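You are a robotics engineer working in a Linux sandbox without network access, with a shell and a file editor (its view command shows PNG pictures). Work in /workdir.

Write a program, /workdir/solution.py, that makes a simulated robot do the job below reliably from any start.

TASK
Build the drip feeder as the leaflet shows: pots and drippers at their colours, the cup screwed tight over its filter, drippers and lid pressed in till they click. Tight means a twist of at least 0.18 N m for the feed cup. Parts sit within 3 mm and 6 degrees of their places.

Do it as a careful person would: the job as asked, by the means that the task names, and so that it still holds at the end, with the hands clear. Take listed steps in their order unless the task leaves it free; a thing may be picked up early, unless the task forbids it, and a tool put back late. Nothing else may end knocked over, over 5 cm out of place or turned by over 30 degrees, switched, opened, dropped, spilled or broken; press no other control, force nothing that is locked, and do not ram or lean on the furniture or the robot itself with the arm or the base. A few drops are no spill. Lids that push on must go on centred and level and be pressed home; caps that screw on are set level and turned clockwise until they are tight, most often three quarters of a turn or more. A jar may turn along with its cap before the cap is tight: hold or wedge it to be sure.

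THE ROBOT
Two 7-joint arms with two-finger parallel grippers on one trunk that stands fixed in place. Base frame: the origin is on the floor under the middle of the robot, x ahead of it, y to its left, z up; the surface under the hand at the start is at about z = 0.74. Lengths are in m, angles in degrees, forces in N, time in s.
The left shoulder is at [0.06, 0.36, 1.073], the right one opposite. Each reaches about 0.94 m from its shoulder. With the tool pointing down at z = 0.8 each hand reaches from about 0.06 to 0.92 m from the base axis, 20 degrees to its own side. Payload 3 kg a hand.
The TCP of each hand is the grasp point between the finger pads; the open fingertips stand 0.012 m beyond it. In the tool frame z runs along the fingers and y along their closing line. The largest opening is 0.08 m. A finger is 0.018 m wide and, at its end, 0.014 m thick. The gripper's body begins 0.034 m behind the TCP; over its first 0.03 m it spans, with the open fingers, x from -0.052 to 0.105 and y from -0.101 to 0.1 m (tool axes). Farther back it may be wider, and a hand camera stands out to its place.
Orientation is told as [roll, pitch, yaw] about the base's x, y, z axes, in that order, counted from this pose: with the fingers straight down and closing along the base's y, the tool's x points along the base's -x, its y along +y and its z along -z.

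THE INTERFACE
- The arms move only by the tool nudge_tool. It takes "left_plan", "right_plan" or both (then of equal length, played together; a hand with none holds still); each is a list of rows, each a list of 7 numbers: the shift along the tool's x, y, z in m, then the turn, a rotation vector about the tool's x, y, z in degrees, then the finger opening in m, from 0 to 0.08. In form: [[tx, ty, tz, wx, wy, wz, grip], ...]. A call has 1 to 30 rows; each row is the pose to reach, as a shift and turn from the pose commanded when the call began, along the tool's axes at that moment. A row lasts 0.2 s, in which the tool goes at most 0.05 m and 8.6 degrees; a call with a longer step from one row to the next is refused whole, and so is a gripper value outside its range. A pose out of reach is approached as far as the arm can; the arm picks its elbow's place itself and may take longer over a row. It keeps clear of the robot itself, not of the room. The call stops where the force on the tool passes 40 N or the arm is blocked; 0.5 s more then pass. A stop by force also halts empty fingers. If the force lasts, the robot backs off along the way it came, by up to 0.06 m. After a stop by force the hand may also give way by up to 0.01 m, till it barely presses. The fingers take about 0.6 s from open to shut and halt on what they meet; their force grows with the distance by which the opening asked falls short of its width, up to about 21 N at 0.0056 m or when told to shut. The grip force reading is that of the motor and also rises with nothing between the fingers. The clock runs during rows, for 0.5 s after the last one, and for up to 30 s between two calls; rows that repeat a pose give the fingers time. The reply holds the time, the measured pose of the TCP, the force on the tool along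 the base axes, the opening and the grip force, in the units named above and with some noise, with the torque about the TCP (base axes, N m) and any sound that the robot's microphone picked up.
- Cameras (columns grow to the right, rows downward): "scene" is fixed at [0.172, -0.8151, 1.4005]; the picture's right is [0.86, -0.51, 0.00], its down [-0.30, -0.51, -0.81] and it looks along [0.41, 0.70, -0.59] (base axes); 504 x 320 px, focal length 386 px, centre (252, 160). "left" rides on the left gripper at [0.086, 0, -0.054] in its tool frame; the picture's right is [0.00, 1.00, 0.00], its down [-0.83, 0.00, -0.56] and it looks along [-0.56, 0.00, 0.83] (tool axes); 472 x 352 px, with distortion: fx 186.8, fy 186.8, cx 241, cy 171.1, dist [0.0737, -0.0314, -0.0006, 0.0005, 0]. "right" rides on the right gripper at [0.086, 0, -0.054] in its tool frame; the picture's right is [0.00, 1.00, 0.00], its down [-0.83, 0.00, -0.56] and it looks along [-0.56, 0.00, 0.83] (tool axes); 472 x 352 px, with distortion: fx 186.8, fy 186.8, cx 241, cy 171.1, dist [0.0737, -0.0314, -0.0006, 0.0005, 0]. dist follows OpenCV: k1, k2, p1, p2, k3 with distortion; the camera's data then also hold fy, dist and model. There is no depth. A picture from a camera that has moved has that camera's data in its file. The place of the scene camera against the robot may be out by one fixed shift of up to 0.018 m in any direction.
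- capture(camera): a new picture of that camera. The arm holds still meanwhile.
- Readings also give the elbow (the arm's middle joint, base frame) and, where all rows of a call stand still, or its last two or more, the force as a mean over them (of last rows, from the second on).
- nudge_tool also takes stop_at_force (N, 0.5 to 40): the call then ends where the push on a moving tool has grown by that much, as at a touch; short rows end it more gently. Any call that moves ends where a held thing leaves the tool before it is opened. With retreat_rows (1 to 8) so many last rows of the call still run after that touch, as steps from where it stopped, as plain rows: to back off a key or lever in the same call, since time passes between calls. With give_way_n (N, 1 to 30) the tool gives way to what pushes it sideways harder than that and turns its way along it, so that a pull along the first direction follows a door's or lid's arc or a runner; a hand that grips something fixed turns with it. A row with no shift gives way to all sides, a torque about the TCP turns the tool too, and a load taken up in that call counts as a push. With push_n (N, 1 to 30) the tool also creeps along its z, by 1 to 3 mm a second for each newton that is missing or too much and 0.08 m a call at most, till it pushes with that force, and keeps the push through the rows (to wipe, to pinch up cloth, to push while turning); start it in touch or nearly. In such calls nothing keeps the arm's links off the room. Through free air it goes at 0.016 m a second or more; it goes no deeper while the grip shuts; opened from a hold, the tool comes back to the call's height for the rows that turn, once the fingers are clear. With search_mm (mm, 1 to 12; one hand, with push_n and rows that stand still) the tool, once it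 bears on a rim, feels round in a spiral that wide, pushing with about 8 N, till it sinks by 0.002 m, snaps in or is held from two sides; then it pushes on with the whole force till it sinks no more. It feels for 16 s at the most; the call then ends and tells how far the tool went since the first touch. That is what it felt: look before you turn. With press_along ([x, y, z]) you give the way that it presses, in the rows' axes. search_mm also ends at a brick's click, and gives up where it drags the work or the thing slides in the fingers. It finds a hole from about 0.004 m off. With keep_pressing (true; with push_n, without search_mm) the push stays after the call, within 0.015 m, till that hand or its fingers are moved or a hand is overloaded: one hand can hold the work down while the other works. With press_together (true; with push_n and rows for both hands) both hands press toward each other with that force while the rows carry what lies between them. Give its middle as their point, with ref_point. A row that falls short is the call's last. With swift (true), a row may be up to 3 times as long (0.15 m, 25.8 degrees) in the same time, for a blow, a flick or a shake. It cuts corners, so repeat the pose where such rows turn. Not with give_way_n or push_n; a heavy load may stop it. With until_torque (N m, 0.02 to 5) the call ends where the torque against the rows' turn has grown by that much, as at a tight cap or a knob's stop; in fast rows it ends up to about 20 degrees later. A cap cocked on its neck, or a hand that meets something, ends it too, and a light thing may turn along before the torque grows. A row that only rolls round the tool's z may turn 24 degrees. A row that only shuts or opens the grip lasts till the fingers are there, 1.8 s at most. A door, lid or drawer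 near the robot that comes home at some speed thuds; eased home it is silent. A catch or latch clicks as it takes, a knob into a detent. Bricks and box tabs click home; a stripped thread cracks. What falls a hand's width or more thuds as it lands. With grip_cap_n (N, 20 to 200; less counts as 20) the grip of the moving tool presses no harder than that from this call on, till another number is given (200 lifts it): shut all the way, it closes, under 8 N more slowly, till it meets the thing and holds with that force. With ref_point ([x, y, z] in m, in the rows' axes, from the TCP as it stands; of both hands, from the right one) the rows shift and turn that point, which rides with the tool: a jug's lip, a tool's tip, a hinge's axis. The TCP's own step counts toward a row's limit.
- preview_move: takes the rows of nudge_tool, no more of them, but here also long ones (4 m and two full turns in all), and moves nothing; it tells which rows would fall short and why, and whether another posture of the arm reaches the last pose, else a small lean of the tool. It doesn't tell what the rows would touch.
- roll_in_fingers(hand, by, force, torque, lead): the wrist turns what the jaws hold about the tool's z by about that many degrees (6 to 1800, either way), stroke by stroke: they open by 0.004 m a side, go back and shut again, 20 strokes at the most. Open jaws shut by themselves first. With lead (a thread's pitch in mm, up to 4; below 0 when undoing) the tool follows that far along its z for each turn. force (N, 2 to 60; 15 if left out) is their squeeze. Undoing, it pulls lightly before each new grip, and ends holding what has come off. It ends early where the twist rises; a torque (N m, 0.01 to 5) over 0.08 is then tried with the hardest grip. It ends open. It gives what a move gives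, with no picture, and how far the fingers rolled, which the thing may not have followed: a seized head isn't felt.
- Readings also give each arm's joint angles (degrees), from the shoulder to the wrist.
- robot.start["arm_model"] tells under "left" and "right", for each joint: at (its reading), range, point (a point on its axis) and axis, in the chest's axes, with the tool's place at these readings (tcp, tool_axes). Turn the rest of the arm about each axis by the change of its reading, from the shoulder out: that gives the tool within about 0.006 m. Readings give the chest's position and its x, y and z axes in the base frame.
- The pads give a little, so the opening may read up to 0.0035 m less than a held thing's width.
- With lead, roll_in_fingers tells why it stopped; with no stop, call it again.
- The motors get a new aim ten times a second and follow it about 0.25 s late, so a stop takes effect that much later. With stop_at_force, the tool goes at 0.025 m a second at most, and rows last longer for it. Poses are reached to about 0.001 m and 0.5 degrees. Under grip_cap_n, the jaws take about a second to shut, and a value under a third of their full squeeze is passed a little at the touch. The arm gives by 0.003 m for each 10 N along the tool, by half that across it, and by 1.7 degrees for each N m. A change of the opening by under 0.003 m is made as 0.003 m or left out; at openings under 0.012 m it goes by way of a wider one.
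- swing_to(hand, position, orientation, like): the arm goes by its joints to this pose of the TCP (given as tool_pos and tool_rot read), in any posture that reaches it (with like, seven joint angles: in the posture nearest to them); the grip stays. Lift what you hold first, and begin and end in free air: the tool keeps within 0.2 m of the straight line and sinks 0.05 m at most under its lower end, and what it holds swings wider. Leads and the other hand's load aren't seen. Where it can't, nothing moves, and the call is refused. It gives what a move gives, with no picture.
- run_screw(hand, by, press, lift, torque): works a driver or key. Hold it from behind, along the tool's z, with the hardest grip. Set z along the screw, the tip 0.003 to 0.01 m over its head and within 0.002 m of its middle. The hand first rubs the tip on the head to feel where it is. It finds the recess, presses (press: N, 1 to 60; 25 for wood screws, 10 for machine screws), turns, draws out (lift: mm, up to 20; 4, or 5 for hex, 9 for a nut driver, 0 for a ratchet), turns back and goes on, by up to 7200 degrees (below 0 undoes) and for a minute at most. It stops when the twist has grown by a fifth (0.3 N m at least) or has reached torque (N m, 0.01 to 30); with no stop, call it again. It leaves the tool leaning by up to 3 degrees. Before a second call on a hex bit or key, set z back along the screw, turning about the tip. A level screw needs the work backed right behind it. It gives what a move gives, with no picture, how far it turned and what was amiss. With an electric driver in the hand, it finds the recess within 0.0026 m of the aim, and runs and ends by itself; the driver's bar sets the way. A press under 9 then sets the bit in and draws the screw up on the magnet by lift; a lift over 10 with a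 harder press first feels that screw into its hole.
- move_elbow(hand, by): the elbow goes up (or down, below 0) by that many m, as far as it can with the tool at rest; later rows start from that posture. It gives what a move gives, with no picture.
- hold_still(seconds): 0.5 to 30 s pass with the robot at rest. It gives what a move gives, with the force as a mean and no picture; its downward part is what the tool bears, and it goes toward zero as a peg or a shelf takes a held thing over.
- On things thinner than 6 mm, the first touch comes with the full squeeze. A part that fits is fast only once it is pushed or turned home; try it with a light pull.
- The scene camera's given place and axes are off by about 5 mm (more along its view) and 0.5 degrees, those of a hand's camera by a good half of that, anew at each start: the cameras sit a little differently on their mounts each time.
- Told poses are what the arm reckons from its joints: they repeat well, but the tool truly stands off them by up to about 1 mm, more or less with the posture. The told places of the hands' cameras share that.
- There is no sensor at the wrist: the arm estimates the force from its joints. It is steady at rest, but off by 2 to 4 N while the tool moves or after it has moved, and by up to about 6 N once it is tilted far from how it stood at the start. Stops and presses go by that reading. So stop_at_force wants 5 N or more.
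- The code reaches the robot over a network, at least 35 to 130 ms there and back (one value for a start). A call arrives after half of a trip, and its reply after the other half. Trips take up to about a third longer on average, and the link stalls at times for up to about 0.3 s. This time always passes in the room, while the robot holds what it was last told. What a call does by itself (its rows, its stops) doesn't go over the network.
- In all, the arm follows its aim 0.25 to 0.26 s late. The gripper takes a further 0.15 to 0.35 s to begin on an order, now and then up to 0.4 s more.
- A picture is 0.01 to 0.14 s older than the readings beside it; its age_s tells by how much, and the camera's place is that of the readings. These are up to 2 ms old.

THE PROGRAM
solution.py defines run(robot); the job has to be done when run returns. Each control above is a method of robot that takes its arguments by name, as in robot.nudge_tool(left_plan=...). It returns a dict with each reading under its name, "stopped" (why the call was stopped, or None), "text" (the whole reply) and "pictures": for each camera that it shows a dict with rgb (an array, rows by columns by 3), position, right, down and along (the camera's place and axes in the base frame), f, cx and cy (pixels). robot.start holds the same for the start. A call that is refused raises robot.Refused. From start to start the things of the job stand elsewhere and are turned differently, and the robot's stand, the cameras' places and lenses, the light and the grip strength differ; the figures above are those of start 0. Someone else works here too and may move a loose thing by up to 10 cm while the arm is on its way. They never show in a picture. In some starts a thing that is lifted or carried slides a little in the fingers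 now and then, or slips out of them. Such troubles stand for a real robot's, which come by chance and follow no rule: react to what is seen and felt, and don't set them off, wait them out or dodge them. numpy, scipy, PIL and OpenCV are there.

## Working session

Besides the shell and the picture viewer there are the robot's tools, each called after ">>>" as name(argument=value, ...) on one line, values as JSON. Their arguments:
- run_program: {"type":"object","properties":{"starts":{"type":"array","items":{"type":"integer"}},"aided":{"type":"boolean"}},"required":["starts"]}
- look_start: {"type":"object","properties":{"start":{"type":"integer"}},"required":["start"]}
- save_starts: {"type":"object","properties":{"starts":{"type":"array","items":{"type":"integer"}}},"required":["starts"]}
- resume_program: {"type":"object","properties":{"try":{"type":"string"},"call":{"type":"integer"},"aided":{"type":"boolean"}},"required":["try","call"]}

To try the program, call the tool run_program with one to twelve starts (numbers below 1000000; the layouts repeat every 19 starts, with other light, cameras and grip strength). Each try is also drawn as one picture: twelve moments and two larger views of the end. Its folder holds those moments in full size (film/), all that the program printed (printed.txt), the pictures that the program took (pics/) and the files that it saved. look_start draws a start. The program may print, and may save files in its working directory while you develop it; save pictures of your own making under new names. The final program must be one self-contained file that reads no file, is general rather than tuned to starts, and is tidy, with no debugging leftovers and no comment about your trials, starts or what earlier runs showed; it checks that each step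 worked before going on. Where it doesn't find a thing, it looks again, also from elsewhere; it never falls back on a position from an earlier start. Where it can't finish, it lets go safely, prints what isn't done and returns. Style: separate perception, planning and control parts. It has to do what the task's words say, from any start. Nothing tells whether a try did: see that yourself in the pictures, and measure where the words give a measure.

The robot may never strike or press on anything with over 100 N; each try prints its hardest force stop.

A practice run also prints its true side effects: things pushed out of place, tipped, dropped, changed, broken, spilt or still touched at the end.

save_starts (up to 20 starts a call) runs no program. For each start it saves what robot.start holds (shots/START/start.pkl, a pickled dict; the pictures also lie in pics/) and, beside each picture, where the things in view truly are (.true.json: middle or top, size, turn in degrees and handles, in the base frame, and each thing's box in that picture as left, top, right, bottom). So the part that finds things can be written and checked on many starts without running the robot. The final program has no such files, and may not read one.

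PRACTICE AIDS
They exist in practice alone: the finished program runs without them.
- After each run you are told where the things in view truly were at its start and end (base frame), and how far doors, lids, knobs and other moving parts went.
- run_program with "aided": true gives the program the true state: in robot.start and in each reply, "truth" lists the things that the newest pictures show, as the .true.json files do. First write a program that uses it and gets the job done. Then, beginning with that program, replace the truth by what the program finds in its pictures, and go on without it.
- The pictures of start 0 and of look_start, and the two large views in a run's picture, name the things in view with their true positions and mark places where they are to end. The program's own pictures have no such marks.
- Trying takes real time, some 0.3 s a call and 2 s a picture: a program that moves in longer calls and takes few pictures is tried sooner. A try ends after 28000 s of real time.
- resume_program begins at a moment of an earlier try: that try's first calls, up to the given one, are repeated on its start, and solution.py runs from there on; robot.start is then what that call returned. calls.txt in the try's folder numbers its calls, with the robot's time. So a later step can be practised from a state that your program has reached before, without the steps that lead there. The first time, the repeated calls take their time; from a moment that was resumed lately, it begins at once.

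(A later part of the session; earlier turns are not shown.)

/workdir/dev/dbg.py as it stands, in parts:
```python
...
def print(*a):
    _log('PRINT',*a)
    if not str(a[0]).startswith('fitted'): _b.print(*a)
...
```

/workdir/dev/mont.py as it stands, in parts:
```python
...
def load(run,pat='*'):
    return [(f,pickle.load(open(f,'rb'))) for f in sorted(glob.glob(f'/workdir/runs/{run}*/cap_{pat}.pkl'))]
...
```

```bash
cd /workdir && ls runs/035_start120/pics | grep png | sed -n 45,80p; sed -n 1466,1710p solution.py
```

```text
266_left.png
275_right.png
277_right.png
287_right.png
294_right.png
299_right.png
302_right.png
307_right.png
309_right.png
320_right.png
323_right.png
328_right.png
330_right.png
342_right.png
345_right.png
348_right.png
351_right.png
356_right.png
359_right.png
362_right.png
366_right.png
369_right.png
377_left.png
381_left.png
385_left.png
389_left.png
396_right.png
400_right.png
403_right.png
406_right.png
410_right.png
413_right.png
420_left.png
424_left.png
427_left.png
431_left.png
def other_hand(hand):
    return HANDS[1 - HANDS.index(hand)]


ARM_STIFFNESS = 2200.0      # in N/m, along the tool
MOST_DIPS = 12


class Hands:
    """Moves the arms and keeps the newest readings, and the poses that the tools are told to hold."""

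    def __init__(self, robot):
        self.robot, self.readings, self.clicks = robot, dict(robot.start), 0
        self.asked = {hand: min(self.width(hand), 0.08) for hand in HANDS}
        self.aims = {hand: self.tool(hand) for hand in HANDS}

    def tool(self, hand):
        return tool_pose(self.readings[hand + "_tool_pos"], self.readings[hand + "_tool_rot"])

    def posture(self, hand):
        return np.radians(self.readings[hand + "_joint angles"])

    def width(self, hand):
        return self.readings[hand + "_grip_width"]

    def call(self, name, mover, aim, **arguments):
        """Runs a control that leaves a hand aiming at a pose, or else, as after any stop, at where it has come to."""
        try:
            reply = getattr(self.robot, name)(**arguments)
        except self.robot.Refused as refusal:
            raise NoWay(f"{name} was refused: {refusal}") from None
        self.readings.update(reply)
        self.aims[mover] = self.tool(mover) if aim is None or reply["stopped"] else aim
        self.clicks += any(line.startswith("heard") and ("snap" in line or "click" in line)
                           for line in reply["text"].splitlines())
        if "passed its limit" in (reply["stopped"] or ""):
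            print(f"the {mover} hand met too much force at {reply['clock']} s, near {reply[mover + '_tool_pos']}")
        if "left the tool" in (reply["stopped"] or ""):
            raise Slipped("it slipped out of the fingers")
        return reply

    def nudge(self, hand, tools, **options):
        """Follows a run of tool poses, one to a row; gives why it was stopped, if it was."""
        rows = [[*step[:3, 3].tolist(), *rotation_vector(step).tolist(), float(self.asked[hand])]
                for step in inverse(self.aims[hand]) @ np.array(tools)]
        return self.call("nudge_tool", hand, tools[-1], **{hand + "_plan": rows}, **options)["stopped"]

    def pause(self, hand):
        self.nudge(hand, [self.aims[hand]])

    def slide(self, hand, goal, speed, **options):
        """Goes straight to a pose, easing in and out, and settles there; gives why it was stopped, if it was."""
        step = inverse(self.aims[hand]) @ goal
        step = np.r_[step[:3, 3], rotation_vector(step)]
        length = max(np.linalg.norm(step[:3]) / (0.2 * speed), np.linalg.norm(step[3:]) / 4.0)
        shares = [*eased(int(np.clip(np.ceil(length), 1, 28))), 1, 1]
        return self.nudge(hand, [self.aims[hand] @ moved_by(share * step) for share in shares], **options)

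    def move(self, hand, goal, speed=0.08, **options):
        """Slides to a pose through free air; a light touch that does not come again was the arm's own friction."""
        stops = 0
        for _ in range(3):
            stops += bool(self.slide(hand, goal, speed, **options))
            miss = np.linalg.norm(self.tool(hand)[:3, 3] - goal[:3, 3])
            if miss < 0.0015:
                return
            if stops > bool(options):
                raise Bumped(f"the {hand} hand was stopped {1000 * miss:.0f} mm short")
            self.aims[hand] = self.tool(hand)
        if miss > 0.005:
            raise Trouble(f"the {hand} hand ended {1000 * miss:.0f} mm short")

    def lower(self, hand, goal, speed=0.014, force=7.0):
        """Slides down to a pose, or to a touch that resists a firmer push too; gives how far above the tool stayed."""
        for pace, push in (speed, force), (0.005, force + 5.0):
            stopped = self.slide(hand, goal, pace, stop_at_force=push)
            short = (self.tool(hand) - goal)[2, 3]
            if not stopped or short < 0.003:
                break
        return short

    def press(self, hand, force):
        """Bears slowly down, through the arm's give, with at most about that force, and eases off again."""
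        if not self.slide(hand, raised(self.tool(hand), -force / ARM_STIFFNESS), 0.004, stop_at_force=force):
            self.slide(hand, self.tool(hand), 0.03)

    def probe(self, hand, tool):
        """Dips lightly past a rim, at places round a tool pose, to find the opening; gives the shift to it."""
        clicks, aims, ends, floor = self.clicks, [np.zeros(3)], [], -0.0035
        while True:
            self.dip(hand, shift(*aims[-1]) @ tool, floor, bool(ends))
            ends.append((self.tool(hand) - tool)[:3, 3])
            if ends[-1][2] < floor + 0.0012 or self.clicks > clicks or len(ends) > MOST_DIPS:
                return shift(*aims[-1])
            floor = max(floor, ends[-1][2] - 0.0032)
            lowest = aims[np.argmin(np.array(ends)[:, 2])]
            aims.append(likeliest_opening(np.array(aims), np.array(ends)) if len(ends) < MOST_DIPS else lowest)

    def dip(self, hand, tool, floor, hop):
        """Goes to a height just under a tool pose, if need be with a hop to over it first."""
        over = raised(tool, 0.005)
        if hop:
            self.nudge(hand, [raised(self.aims[hand], (over - self.aims[hand])[2, 3])] * 3 + [over] * 2)
        self.slide(hand, raised(tool, floor), 0.01)

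    def wiggle(self, hand, way):
        """Rocks to and fro along a way, while bearing lightly down."""
        tool, shares = raised(self.tool(hand), -0.003), np.sin(np.linspace(0, 4 * np.pi, 25)) * np.linspace(0.5, 1, 25)
        self.nudge(hand, [shift(*share * way) @ tool for share in shares])

    def glide(self, hand, tools):
        """Follows a run of tool poses through free air; gives whether the tool has kept to it."""
        stopped = self.nudge(hand, tools)
        if stopped:
            raise Bumped(f"the {hand} arm was stopped on its way ({stopped})")
        miss = inverse(self.tool(hand)) @ tools[-1]
        if np.linalg.norm(miss[:3, 3]) < 0.003 and np.linalg.norm(rotation_vector(miss)) < 2:
            return True
        self.aims[hand] = self.tool(hand)
        return False

    def swing(self, hand, goal, posture):
        orientation = Rotation.from_matrix((goal @ FINGERS_DOWN)[:3, :3]).as_euler("xyz", degrees=True)
        stopped = self.call("swing_to", hand, goal, hand=hand, position=goal[:3, 3].tolist(),
                            orientation=orientation.tolist(), like=np.degrees(posture).tolist())["stopped"]
        if stopped:
            raise Bumped(f"the {hand} arm was stopped on its way ({stopped})")

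    def grip(self, hand, opening):
        if abs(opening - self.asked[hand]) > 0.001:
            self.asked[hand] = opening
            self.pause(hand)
        return self.width(hand)

    def roll(self, hand, angle, torque):
        """Screws what lies between the jaws; gives how far they rolled and whether the torque was reached."""
        reply = self.call("roll_in_fingers", hand, None, hand=hand, by=angle, force=20.0, torque=torque,
                          lead=float(np.sign(angle) * THREAD_PITCH_MM))
        self.asked[hand] = min(self.width(hand), 0.08)
        return reply["fingers rolled"], "rose to the torque" in reply["text"]

    def picture(self, hand):
        return self.robot.capture(camera=hand)["pictures"][hand]


class Pilot:
    """Takes the hands, and what they hold, from place to place among known things."""

    def __init__(self, robot):
        self.hands = Hands(robot)
        self.arms = {hand: Arm(robot.start, hand) for hand in HANDS}
        self.cameras = {hand: Camera(robot.start["pictures"][hand], self.hands.tool(hand)) for hand in HANDS}
        self.hand, self.parked = "right", set()     # the hand at work, and those that are out of the way
        self.work = None                            # the tool pose that the hand has come down toward

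    def travel(self, hand, goal, posture, things, load=np.zeros((0, 3))):
        """Swings to a pose, with the other arm out of the way; the load is given as points in the tool frame."""
        self.rise()
        self.park(other_hand(hand), things)
        self.hand = hand
        self.parked.discard(hand)
        try:
            self.follow(hand, goal, posture, things, load)
        except NoWay:
            self.arms[hand].shunned.append(posture)
            self.follow(hand, *self.arms[hand].rest(), things, load)
            self.follow(hand, goal, posture, things, load)

    def follow(self, hand, goal, posture, things, load=np.zeros((0, 3))):
        arm = self.arms[hand]
        body = np.vstack([finger_balls(self.hands.width(hand)), PALM_BALLS, np.c_[load, np.zeros(len(load))]])
        route = plan_route(arm, self.hands.posture(hand), posture, body, things, len(load) > 0)
        try:
            for tool, joints in zip([*arm.forward(route)[0][:-1], goal], route):
                if not len(load) or not self.carry_gently(hand, joints):
                    self.hands.swing(hand, tool, joints)
        except Bumped:
            arm.shunned.append(posture)
            tool = self.hands.tool(hand)
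            self.hands.slide(hand, raised(tool, np.clip(CEILING - 0.1 - tool[2, 3], 0.0, 0.06)), 0.05)
            raise
        self.hands.pause(hand)

    def carry_gently(self, hand, posture):
        """Goes toward a posture more slowly than a swing does; gives whether the arm has come near it."""
        glides = plan_glides(self.arms[hand], self.hands.posture(hand), posture)
        return (all(self.hands.glide(hand, tools) for tools in glides)
                and np.abs(self.hands.posture(hand) - posture).max() < 0.45)

    def park(self, hand, things):
        if hand not in self.parked:
            self.follow(hand, *self.arms[hand].rest(), things)
            self.parked.add(hand)

    def poise(self, work, height):
        """Comes down warily from hovering to a height over a tool pose."""
        self.work = work
        self.hands.move(self.hand, raised(work, height), stop_at_force=12.0)

    def note_mishap(self):
        """Makes later plans shy of the tool pose that the hand has come down toward."""
        if self.work is not None:
            self.arms[self.hand].mishaps.append(self.work)

    def rise(self):
        """Goes straight up from the work, if the hand is down at it, and back to hovering."""
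        if self.work is not None:
            tool = self.hands.tool(self.hand)
            foot = raised(tool, (self.work - tool)[2, 3])
            if (tool - foot)[2, 3] < STROKE - 0.002:
                self.hands.move(self.hand, raised(foot, STROKE), 0.05)
            self.hands.move(self.hand, self.arms[self.hand].drawn_in(raised(foot, HOVER)[None])[0])
            self.work = None

    def view(self, hand):
        return View(self.cameras[hand], self.hands.picture(hand), round(self.hands.width(hand), 4))

    def look(self, hand, target, yaw, slant, distance, things):
        """A list with one view of a target, or with none if the arm finds no way to it."""
        viewpoint = plan_viewpoint(self.arms[hand], self.cameras[hand], np.array(target), yaw, slant, distance, things)
        if viewpoint is None:
            return []
        with suppress(Trouble):
            self.travel(hand, *viewpoint, things)
            self.hands.grip(hand, 0.08)
            return [self.view(hand)]
        return []


# ======================================================================================
# The job
# ======================================================================================

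ATTEMPTS = 18           # transfers and retries for one part
MOST_BUMPS = 3          # with one part, before the job is given up
CUP_TORQUE = 0.27       # in N m, well over the 0.18 that is asked
LEAST_TURN = 270        # a cup that is tight after less than this sits cocked on its thread
# Looks of each hand: a target in the stand's frame (y toward the hand's own side), yaw, slant and distance.
SURVEY = ((0.02, 0.0, -15, 20, 0.24), (0.04, 0.02, -70, 35, 0.27), (-0.09, 0.27, 0, 15, 0.30),
          (0.07, 0.27, 0, 22, 0.28), (0.0, 0.36, 70, 25, 0.30))


class Finder:
    """Takes the cameras round the table to learn where things are."""
```

```bash
cd /workdir && sed -n 1708,2168p solution.py
```

```text
class Finder:
    """Takes the cameras round the table to learn where things are."""

    def __init__(self, pilot):
        self.pilot, self.scene = pilot, None
        self.missed = {}        # where each part was last expected but not seen

    def find_stand(self):
        for hand, x, y, yaw in (("right", 0.66, -0.08, 10), ("left", 0.68, 0.05, -25), ("right", 0.72, -0.2, 40),
                                ("left", 0.6, 0.25, 0), ("right", 0.6, -0.35, 0)):
            for view in self.pilot.look(hand, (x, y, LEVELS[1]), yaw, 18, 0.40, ()):
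                found = find_stand(view)
                if found:
                    self.scene = Scene(*found)
                    self.scene.leaflet = find_leaflet([view], self.scene.board)
                    return
        raise Trouble("the stand was not found")

    def survey(self):
        """Finds the stand, calibrates each hand's camera on it, and finds the parts."""
        self.find_stand()
        scene, views = self.scene, []
        for hand in reversed(HANDS):
            side, own = self.pilot.arms[hand].side, []
            for x, y, yaw, slant, distance in SURVEY:
                target = carry(scene.stand.pose, (x, side * y, -0.005))
                own += self.pilot.look(hand, target, side * yaw, slant, distance, scene.known())
            balance_colours(own, scene.board)
            scene.stand.pose = calibrate(own, scene.stand)
            scene.board.pose = scene.stand.pose @ shift(BOARD_X, 0.0, -STAND_THICKNESS)
            views += own
        scene.leaflet = find_leaflet(views[::2], scene.board)
        scene.search(scene.parts, views)
        for part in scene.parts:
            if part.pose is None:
                self.find(part, 10)

    def find(self, part, looks=33):
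        """Looks for a part: round about where it was lost, then all over the table, then from other sides."""
        scene, views, centre = self.scene, [], self.scene.board.middle
        points = [centre + (x, y, 0.0) for y in (-0.5, -0.25, 0.0, 0.25, 0.5) for x in (-0.22, 0.02)]
        stops = []
        if part.lost_at is not None:
            near = np.array([min(part.lost_at[0], centre[0] + 0.1), part.lost_at[1], LEVELS[1]])
            points.sort(key=lambda point: np.linalg.norm(point - near))
            stops = [(near, yaw) for yaw in (0, 50, -50)]
        stops += [(point, yaw) for yaw in (0, 60, -60) for point in points]
        for number, (point, yaw) in enumerate(stops[:looks]):
            hand = self.pilot.hand if abs(point[1]) < 0.15 else HANDS[int(point[1] < 0)]
            views += self.pilot.look(hand, point, yaw, 18, 0.28, scene.known())
            if number:
                also = [other for other in scene.lost_near(point, 0.2) if other is not part]
                scene.search([part, *also], views[-6:])
            if part.pose is not None:
                return True
        return False

    def catch_up(self, needed):
        """Looks for a needed part if its place is not known, and for all others that have been lost from sight."""
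        if needed.pose is None and not self.find(needed):
            raise Trouble(f"the {needed.name} was not found")
        for part in self.scene.lost_near(needed.middle, np.inf):
            if part.pose is None and not self.find(part, 9):
                part.lost_at = None

    def miss(self, part):
        self.missed[part] = part.middle
        part.lose(part.middle)

    def hard_to_see(self, part):
        """Whether a part has been missed at its place, and then been found there after all."""
        return part in self.missed and np.linalg.norm(self.missed[part] - part.middle) < 0.01

    def recheck(self, part, views):
        """Measures a loose part anew from close by, and sees that its neighbours are still where they were."""
        scene = self.scene
        scene.remeasure(scene.board, views, [0.0015, 0.0015, 0.0002, 0.01, 0.01, 0.1])
        fit = settle(part, views, scene.known(part))
        if fit.share > 0.45:
            part.pose = fit.pose
        if fit.share < 0.15 or not self.hard_to_see(part) and (fit.share <= 0.45 or scene.gone(part, views[-1])):
            self.miss(part)
            raise Trouble("it is no longer where it was")
        for other in scene.loose_near(part.middle, 0.13, part) if len(views) == 1 else ():
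            if not self.hard_to_see(other) and scene.gone(other, views[0], correct=True):
                self.miss(other)
                raise Trouble(f"the {other.name} beside it is no longer where it was")

    def sees_seated(self, part):
        """Whether a part is seen in its seat, from where the hand is or else from two more sides."""
        pilot, scene = self.pilot, self.scene
        views = [pilot.view(pilot.hand)]
        if scene.seated(part, views):
            return True
        for yaw in 45, -45:
            views += pilot.look(pilot.hand, part.middle, yaw, 30, 0.2, scene.known())
        scene.remeasure(part.base, views, BASE_SPREADS)
        return scene.seated(part, views)


class Handler:
    """Takes parts up and puts them down, with one hand at a time."""

    def __init__(self, pilot, finder):
        self.pilot, self.hands, self.finder, self.scene = pilot, pilot.hands, finder, finder.scene
        self.load, self.held = None, None       # the part in the hand and its pose in the tool frame

    @property
    def tool(self):
        return self.hands.tool(self.pilot.hand)

    def stance(self, part, grasp, drop=0.0, near=None, slack=0.001, either=False):
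        """How the working hand, or either hand, best stands at a part in a given grasp."""
        arms = {hand: arm for hand, arm in self.pilot.arms.items() if either or hand == self.pilot.hand}
        things = [thing for thing in self.scene.known() if thing.name != part.name]
        station = Station(arms, part, grasp, things, drop, slack)
        stance = min((station.stance(number, near=near) for number in range(len(arms))),
                     key=lambda stance: stance.cost + 2.0 * (stance.hand != self.pilot.hand))
        if not np.isfinite(stance.cost):
            raise Trouble("there is no room for the hand")
        return stance

    def load_stance(self, goal, drop=0.0, near=None):
        grasp = single_grasp(self.load, self.held, self.hands.width(self.pilot.hand))
        return self.stance(self.load.at(goal), grasp, drop, near, 0.003)

    def go_over(self, stance):
        load = np.zeros((0, 3)) if self.load is None else carry(self.held, self.load.shape.skin)
        self.pilot.travel(stance.hand, stance.hover, stance.posture, self.scene.known(), load)

    def pick(self, part, transfer):
        hands, stance, hand, views = self.hands, transfer.pick, transfer.pick.hand, []
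        self.go_over(stance)
        for _ in range(2):
            hands.grip(hand, stance.opening)
            views.append(self.pilot.view(hand))
            self.finder.recheck(part, views)
            stance = self.stance(part, transfer.grasp, near=self.tool)
            if np.linalg.norm((stance.tool - transfer.pick.tool)[:3, 3]) > 0.015:
                raise Trouble("it lies elsewhere than it seemed to")
            self.pilot.poise(stance.tool, STROKE)
        hands.grip(hand, stance.opening)
        short = hands.lower(hand, stance.tool, 0.02, 8.0)
        width = hands.grip(hand, 0.0) if short < 0.003 else 0.0
        if abs(width - transfer.grasp.widths[0]) > 0.004:
            self.pilot.note_mishap()
            hands.grip(hand, stance.opening)
            raise Trouble(f"the grasp failed, {1000 * short:.0f} mm short and {1000 * width:.0f} mm wide")
        self.load, self.held = part, inverse(self.tool) @ part.pose
        part.lose(part.middle)
        self.pilot.rise()

    def push(self, part, sweep):
        """Pushes a part along the surface with the shut fingers."""
        hands, hand, planned_at = self.hands, sweep.stance.hand, part.middle
        self.go_over(sweep.stance)
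        hands.grip(hand, 0.0)
        self.finder.recheck(part, [self.pilot.view(hand)])
        if np.linalg.norm(part.middle - planned_at) > 0.008:
            raise Trouble("it lies elsewhere than it seemed to")
        start = shift(*(part.middle - planned_at)) @ sweep.stance.tool
        part.lose(part.middle + sweep.way)
        self.pilot.poise(start, STROKE)
        if hands.lower(hand, start) < 0.003:
            hands.slide(hand, shift(*sweep.way) @ raised(self.tool, 0.001), 0.015, stop_at_force=8.0)
            hands.move(hand, shift(*-0.004 * unit(sweep.way)) @ self.tool, 0.03)
        self.pilot.rise()

    def come_over(self, part, grasp, above, opening):
        """Brings an empty hand over a part that sits on its seat; gives the tool pose for a grasp of it."""
        self.pilot.rise()
        part.pose = raised(part.home, above)
        self.go_over(self.stance(part, grasp, either=True))
        self.scene.remeasure(part.base, [self.pilot.view(self.pilot.hand)], BASE_SPREADS)
        part.pose = raised(part.home, above)
        tool = self.stance(part, grasp, near=self.tool).tool
        self.hands.grip(self.pilot.hand, opening)
        self.pilot.poise(tool, STROKE)
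        return tool

    def let_go(self, opening):
        self.load.pose, self.load = self.tool @ self.held, None
        self.hands.grip(self.pilot.hand, opening)

    def set_down(self, goal):
        """Sets the load down on the table and sees how it has come to lie."""
        part, hand = self.load, self.pilot.hand
        self.go_over(self.load_stance(goal))
        self.held = fit_held(part, self.pilot.view(hand), self.held)
        stance = self.load_stance(goal, near=self.tool)
        self.pilot.poise(stance.tool, STROKE)
        self.pilot.poise(stance.tool, 0.012)
        self.hands.lower(hand, raised(stance.tool, -0.001))
        self.let_go(stance.opening)
        self.pilot.rise()
        fit = settle(part, [self.pilot.view(hand)], self.scene.known(part))
        part.pose = fit.pose
        if fit.share < 0.6:
            part.lose(part.middle)

    def set_aside(self):
        """Sets the load down at the free place where that is easiest."""
        part, board, things, places = self.load.at(self.tool @ self.held), self.scene.board, self.scene.known(), []
        releases = [(0.0, release) for release, _ in stopovers(part, board, things)]
        for cost, release in releases + [(10.0, release) for release in plain_releases(part, self.held, board, things)]:
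            with suppress(Trouble):
                places.append((cost + self.load_stance(release).cost, release))
        if not places:
            raise Trouble("there is no place to set it down")
        self.set_down(min(places, key=lambda place: place[0])[1])

    def sink(self):
        """Lowers the load where it is until it rests on something, and lets go."""
        hand, height = self.pilot.hand, self.load.at(self.tool @ self.held).heights[0] - TABLE_Z
        self.hands.lower(hand, raised(self.tool, -height), 0.025)
        self.pilot.work = self.tool
        self.let_go(min(self.hands.width(hand) + 0.014, 0.08))
        self.pilot.rise()

    def align(self, above):
        """Brings the load over its seat, measuring both in the same pictures."""
        part = self.load
        self.go_over(self.load_stance(raised(part.home, above), part.drop))
        seen = False
        for _ in range(2):
            view = self.pilot.view(self.pilot.hand)
            self.held = fit_held(part, view, self.held)
            seen |= self.scene.remeasure(part.base, [view], BASE_SPREADS, [part.at(view.tool @ self.held)])
            stance = self.load_stance(raised(part.home, above), part.drop, self.tool)
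            self.pilot.poise(stance.tool, min(part.depth + 0.009 - above - stance.rise, STROKE))
        if not seen:
            raise Trouble(f"the {part.base.name} is not seen where it was")
        return stance

    def insert(self, above=0.0):
        """Lowers the load into its seat, or to a given height over it; gives the opening with which to let go."""
        part, hand, stance, clicks = self.load, self.pilot.hand, self.align(above), self.hands.clicks
        goal = self.hands.probe(hand, raised(stance.tool, part.depth - above - stance.rise)) @ stance.tool
        if self.hands.clicks > clicks:
            return stance.opening
        short = self.hands.lower(hand, raised(goal, -0.001))
        if part is self.scene.rail and short > 0.003:       # one of its ends may rest on top of its peg
            self.hands.wiggle(hand, 0.0025 * part.home[:3, 0])
            short = self.hands.lower(hand, raised(goal, -0.001))
        if short + stance.rise > part.guided and self.hands.clicks == clicks:
            self.pilot.note_mishap()
            raise Trouble(f"it stuck {1000 * (short + stance.rise):.0f} mm over its seat")
        return stance.opening

    def recover(self, trouble):
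        """Brings the hand clear after a trouble."""
        if isinstance(trouble, Slipped) and self.load is not None:
            self.load.lose(self.tool[:3, 3])
            self.load = None
        if isinstance(trouble, Bumped):
            self.pilot.note_mishap()
            for part in self.scene.loose_near(self.tool[:3, 3], 0.2) if self.load is None else ():
                part.lose(part.middle)
        self.pilot.rise()


class Builder:
    """Builds the feeder step by step, checking each step before the next."""

    def __init__(self, pilot, finder):
        self.pilot, self.hands, self.finder, self.scene = pilot, pilot.hands, finder, finder.scene
        self.handler = Handler(pilot, finder)
        self.clicks = 0         # those heard before the present part
        self.turned = 0.0       # how far the cup has been screwed on

    @property
    def clicked(self):
        return self.hands.clicks > self.clicks

    def build(self):
        for part in self.scene.parts:
            self.fit(part)

    def fit(self, part):
        """Brings a part into its seat. After two setbacks with it in the hand, it is set down and taken up afresh."""
        handler, setbacks, bumps, self.clicks = self.handler, 0, 0, self.hands.clicks
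        for _ in range(ATTEMPTS):
            if handler.load is None:
                if setbacks > 1:
                    self.check_rail()
                setbacks = 0
                self.finder.catch_up(part)
            try:
                if handler.load is not None and (setbacks > 1 or handler.load is not part):
                    handler.set_aside()
                else:
                    self.advance(part)
            except Trouble as trouble:
                print(f"{part.name}: {trouble}")
                setbacks, bumps = setbacks + 1, bumps + isinstance(trouble, Bumped)
                try:
                    handler.recover(trouble)
                except Slipped as slip:
                    handler.recover(slip)
            if part.fitted or bumps > MOST_BUMPS:
                break
        if not part.fitted:
            raise Trouble(f"the {part.name} could not be fitted")
        print(f"fitted the {part.name}")

    def check_rail(self):
        """Sees that the rail, which only rests on its posts, has stayed there, and puts it back if it has not."""
        rail = self.scene.rail
        if rail.fitted and not self.finder.sees_seated(rail):
            print("the rail is no longer on its posts")
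            self.scene.unseat(rail)
            self.fit(rail)
            self.clicks = self.hands.clicks

    def advance(self, part):
        """Takes a part one transfer nearer to its seat, and fastens it once it is there."""
        scene, handler = self.scene, self.handler
        above = THREAD_START if part is scene.cup else 0.0
        if handler.load is None:
            distance, angle = misplacement(part, part.pose)
            placed = distance < 0.004 + above and angle < 7 and (part is not scene.lid or self.clicked)
            if not placed and not self.fetch(part):
                return
        if handler.load is part:
            opening = handler.insert(above)
            if part is scene.lid:
                self.press_home()
            handler.let_go(opening)
        if part is scene.cup:
            self.screw(part)
        elif part in scene.drippers and not self.clicked:
            self.click(part)
        self.pilot.rise()
        if self.finder.sees_seated(part):
            part.fitted = True
            scene.put(part, part.home)
        else:
            part.lose(part.middle)
            raise Trouble("it is not seen in its seat")

    def fetch(self, part):
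        """Picks a part up; gives whether it is then held ready for its seat, rather than set down again on the way."""
        scene = self.scene
        if self.put_aside(scene.in_the_way(part)):
            return False
        transfer = plan_transfer(self.pilot.arms, part, scene.board, scene.known(part))
        if np.isinf(transfer.cost):
            self.free(part)
            return False
        self.handler.pick(part, transfer)
        if not transfer.final:
            self.handler.set_down(transfer.goal)
        return transfer.final

    def put_aside(self, parts):
        """Moves the first of some loose parts that can be grasped to a free place; gives whether there was one."""
        for part in parts:
            transfer = plan_transfer(self.pilot.arms, part, self.scene.board, self.scene.known(part), aside=True)
            if np.isfinite(transfer.cost):
                self.handler.pick(part, transfer)
                self.handler.set_down(transfer.goal)
                return True
        return False

    def free(self, part):
        """Makes room for the hand round a part: by moving a neighbour, or else by pushing the part into the open."""
        scene, arms = self.scene, self.pilot.arms
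        near = scene.loose_near(part.middle, 0.12, part)
        if self.put_aside(other for other in near if grasp_cost(arms, part, scene.known(part, other)) < 10):
            return
        sweep = plan_sweep(arms, part, scene.known(part))
        if sweep is not None:
            self.handler.push(part, sweep)
        elif not self.put_aside(near):
            part.decoys += (part.middle,)
            part.lose(part.middle)
            raise Trouble("no grasp was found for it")

    def click(self, part):
        """Presses a part home with the shut fingers on its top."""
        tool = self.handler.come_over(part, from_above(part, part.shape.high[2] + FINGERTIP + 0.002, 0.0), 0.0, 0.0)
        self.pilot.poise(tool, part.guided + 0.006)
        part.lose(part.middle)
        if self.hands.lower(self.pilot.hand, raised(tool, -0.002)) > part.guided:
            raise Trouble("it stands too high to be pressed")
        self.press_home()
        part.pose = part.home

    def press_home(self):
        """Presses down, harder each time, until a click has been heard."""
        for force in 26.0, 30.0, 33.0, 33.0:
            if not self.clicked:
                self.hands.press(self.pilot.hand, force)
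        if not self.clicked:
            self.pilot.note_mishap()
            raise Trouble("no click was heard")

    def screw(self, part):
        """Turns the cup clockwise until the twist has risen to the torque."""
        pilot, hands = self.pilot, self.hands
        part.pose = raised(part.home, THREAD_START)
        grasp = from_above(part, part.sites[0].frame[2, 3] + 0.002, part.sites[0].width)
        if np.linalg.norm(self.handler.tool[:3, 3] - carry(part.pose, grasp.frames[0, 0, :3, 3])) > 0.012:
            self.handler.come_over(part, grasp, THREAD_START, 0.075)
        pilot.poise(self.handler.stance(part, grasp, near=self.handler.tool).tool, 0.0)
        tight, most = False, self.turned + 1440
        while not tight and self.turned < most:
            rolled, tight = hands.roll(pilot.hand, 360, CUP_TORQUE)
            self.turned += max(rolled, 30.0)
        cocked = self.turned < LEAST_TURN
        if cocked:
            hands.roll(pilot.hand, -self.turned - 120, 3 * CUP_TORQUE)
            self.turned = 0.0
        hands.grip(pilot.hand, 0.075)
        if cocked:
            raise Trouble("it became tight too soon and was undone again")
        part.pose = part.home
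        if not tight:
            part.lose(part.middle)
            raise Trouble("it did not become tight")

    def inspect(self):
        """The parts that are not seen in their seats at the end."""
        pilot, scene = self.pilot, self.scene
        unseen = [part for part in scene.parts if part is not scene.filter]
        for hand in pilot.hand, other_hand(pilot.hand):
            for yaw in 0, -40 * pilot.arms[hand].side:
                target = carry(scene.stand.pose, (0.02, 0.0, 0.11))
                views = pilot.look(hand, target, yaw, 45, 0.27, scene.known()) if unseen else []
                if views and scene.remeasure(scene.stand, views, BASE_SPREADS):
                    unseen = [part for part in unseen if not scene.seated(part, views)]
        return unseen

    def leave(self):
        """Sets down what is still held, at a free place or else where it is, and takes the hands clear."""
        for put_down in self.handler.set_aside, self.handler.sink:
            with suppress(Trouble):
                self.pilot.rise()
                if self.handler.load is not None:
                    put_down()
        with suppress(Trouble):
            self.pilot.park(self.pilot.hand, self.scene.known())


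def run(robot):
    pilot = Pilot(robot)
    finder = Finder(pilot)
    try:
        finder.survey()
    except Trouble as trouble:
        print(f"nothing is done: {trouble}")
        return
    builder = Builder(pilot, finder)
    try:
        builder.build()
        for part in builder.inspect():
            print(f"the {part.name} is not seen in its seat at the end")
    except Trouble as trouble:
        print(f"{trouble}; not done: {', '.join(part.name for part in finder.scene.parts if not part.fitted)}")
    finally:
        builder.leave()
```

```bash
cd /workdir && python3 -c "
from PIL import Image
import json
names=['275','277','287','294','299','302','307','309','320','323','328','330']
W=Image.new('RGB',(472*4,352*3))
for i,n in enumerate(names):
    W.paste(Image.open(f'runs/035_start120/pics/{n}_right.png'),(472*(i%4),352*(i//4)))
    j=json.load(open(f'runs/035_start120/pics/{n}_right.json'))
    print(n,{k:j[k] for k in j if k in('position','along','clock','time')})
W.save('dev/s120.png')
"; sed -n 235,262p runs/035_start120/calls.txt
```

```text
275 {'position': [0.6594, -0.3521, 0.8587], 'along': [-0.6436, 0.631, -0.4332]}
277 {'position': [0.657, -0.3504, 0.8133], 'along': [-0.6435, 0.6311, -0.4331]}
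287 {'position': [0.541, -0.269, 0.9456], 'along': [0.005, -0.1503, -0.9887]}
294 {'position': [0.5411, -0.2683, 0.9434], 'along': [0.0055, -0.1516, -0.9885]}
299 {'position': [0.4548, -0.2438, 1.0146], 'along': [0.5024, -0.0017, -0.8646]}
302 {'position': [0.486, -0.3104, 1.0146], 'along': [0.3244, 0.3856, -0.8638]}
307 {'position': [0.5419, -0.2249, 0.9378], 'along': [0.0006, 0.0479, -0.9989]}
309 {'position': [0.5418, -0.2258, 0.8925], 'along': [0.0001, 0.0481, -0.9989]}
320 {'position': [0.455, -0.2618, 1.0146], 'along': [0.505, -0.0004, -0.8631]}
323 {'position': [0.4854, -0.3284, 1.0148], 'along': [0.3231, 0.3877, -0.8632]}
328 {'position': [0.5657, -0.332, 0.9374], 'along': [0.0167, -0.0427, -0.9989]}
330 {'position': [0.5651, -0.3317, 0.8925], 'along': [0.0156, -0.0424, -0.999]}
235 432.5 s nudge_tool
236 434.4 s nudge_tool
237 434.6 s capture
238 437.6 s nudge_tool
239 437.7 s capture
240 439.1 s nudge_tool
241 442.3 s nudge_tool
242 443.6 s nudge_tool
243 445.6 s nudge_tool
244 447.3 s nudge_tool
245 450.2 s nudge_tool
246 453.0 s nudge_tool
247 453.9 s nudge_tool
248 454.0 s capture
249 457.0 s nudge_tool
250 459.2 s nudge_tool
251 461.2 s nudge_tool
252 462.3 s nudge_tool
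253 464.3 s nudge_tool
254 466.0 s nudge_tool
255 466.1 s capture
256 468.3 s swing_to
257 469.1 s nudge_tool
258 471.0 s nudge_tool
259 471.1 s capture
260 473.2 s swing_to
261 474.1 s nudge_tool
262 474.3 s capture
```

View /workdir/dev/s120.png

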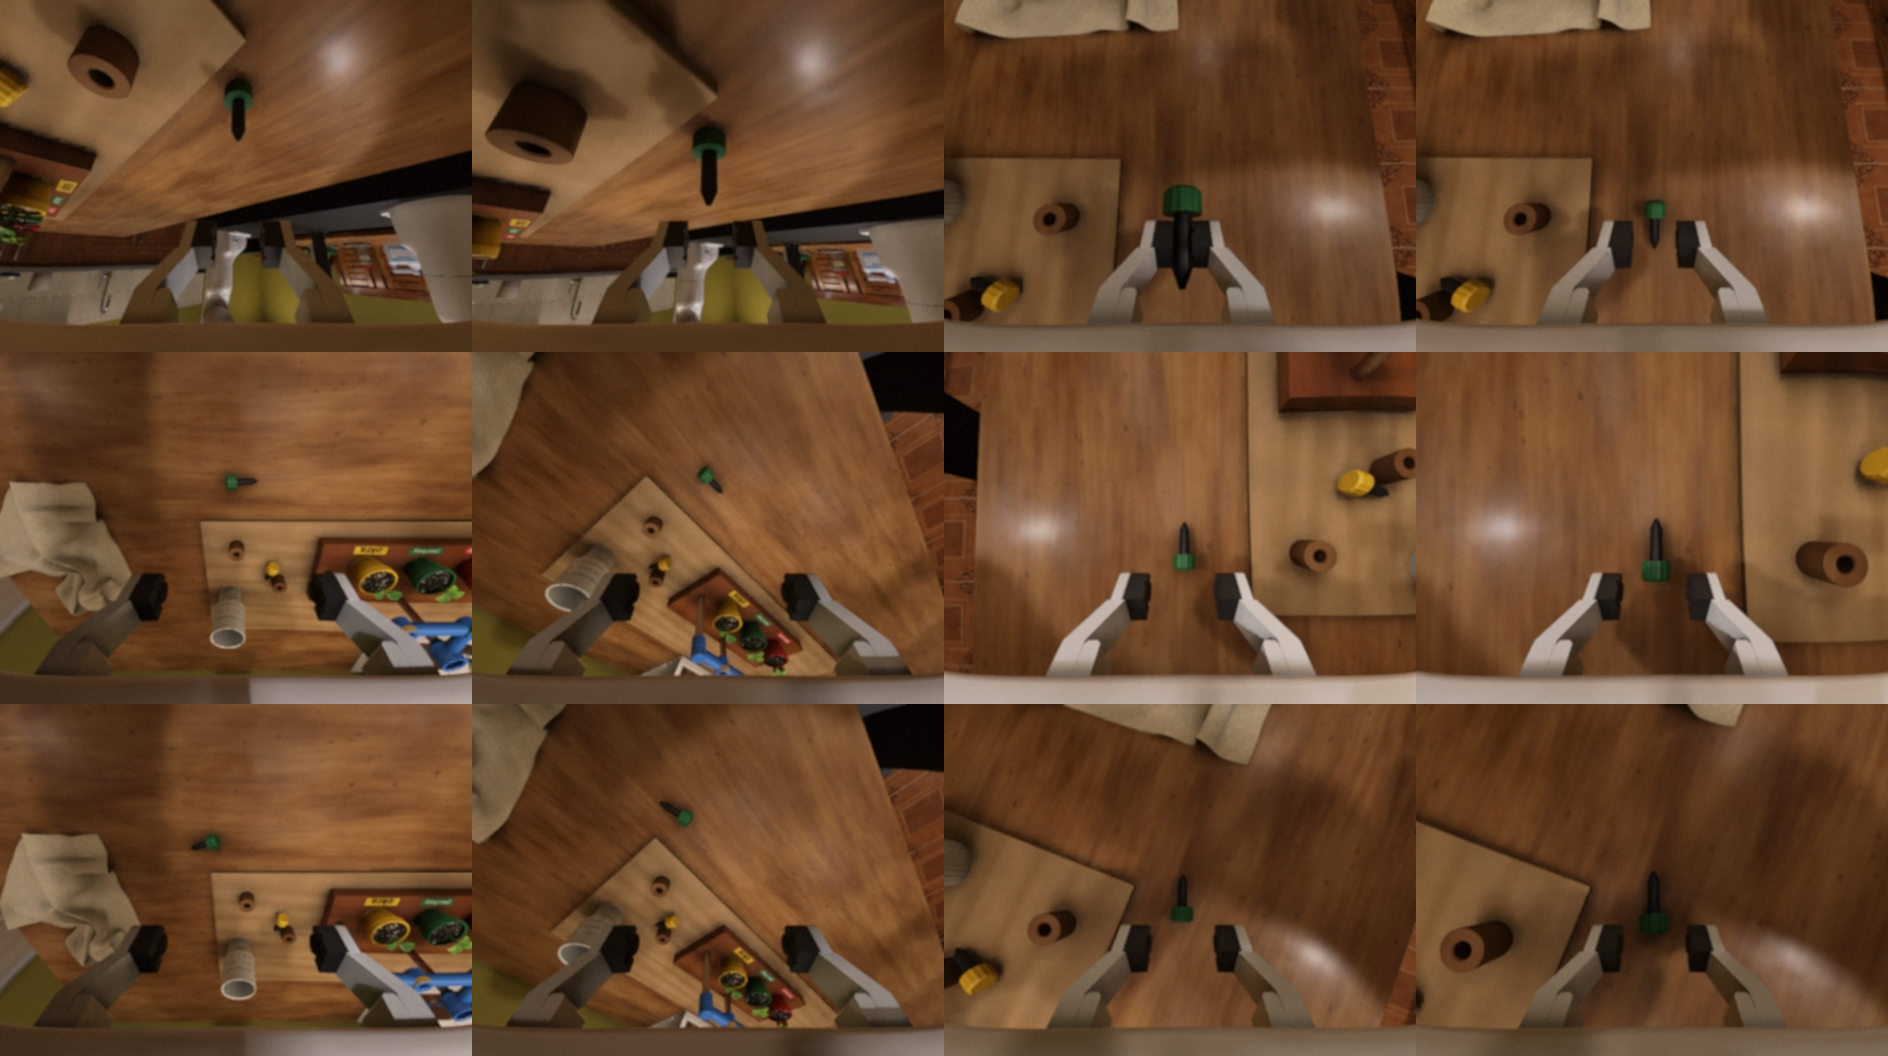

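```bash
cd /workdir && python3 -m py_compile solution.py && echo compiles; grep -nE "open\(|pickle|truth|\.json|np\.load|imread|imwrite|dbg|debug|TODO" solution.py; sed -n 1,18p solution.py; for d in runs/035_*; do echo "== $d $(cmp -s $d/solution.py solution.py && echo same-file)"; grep -v "^fitted" $d/printed.txt; echo "   fitted: $(grep -c '^fitted' $d/printed.txt)"; done
```

```text
compiles
"""Builds the drip feeder with two arms and their hand cameras.

Sections: geometry, models of the things, perception, planning, control, and the job itself.
Lengths are in metres and angles in degrees unless a name says otherwise; poses are 4 x 4 matrices.
"""
import itertools
from contextlib import suppress
from dataclasses import dataclass, replace
from functools import lru_cache

import cv2
import numpy as np
from scipy.spatial.transform import Rotation

HANDS = ("left", "right")
UP = np.array([0.0, 0.0, 1.0])


== runs/035_start120 same-file
red pot: there is no room for the hand
red dripper: it slipped out of the fingers
green dripper: it slipped out of the fingers
green dripper: it slipped out of the fingers
the green dripper was not found; not done: green dripper, yellow dripper, filter, cup, lid
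   fitted: 5
== runs/035_start121 same-file
green dripper: it stuck 28 mm over its seat
yellow dripper: it stuck 27 mm over its seat
   fitted: 10
== runs/035_start122 same-file
yellow pot: it slipped out of the fingers
   fitted: 10
== runs/035_start123 same-file
   fitted: 10
== runs/035_start124 same-file
   fitted: 10
== runs/035_start125 same-file
   fitted: 10
== runs/035_start126 same-file
red dripper: it stuck 29 mm over its seat
red dripper: it stuck 29 mm over its seat
   fitted: 10
== runs/035_start127 same-file
rail: the stand is not seen where it was
   fitted: 10
== runs/035_start128 same-file
yellow pot: it is no longer where it was
   fitted: 10
== runs/035_start135 same-file
red dripper: there is no room for the hand
   fitted: 10
```

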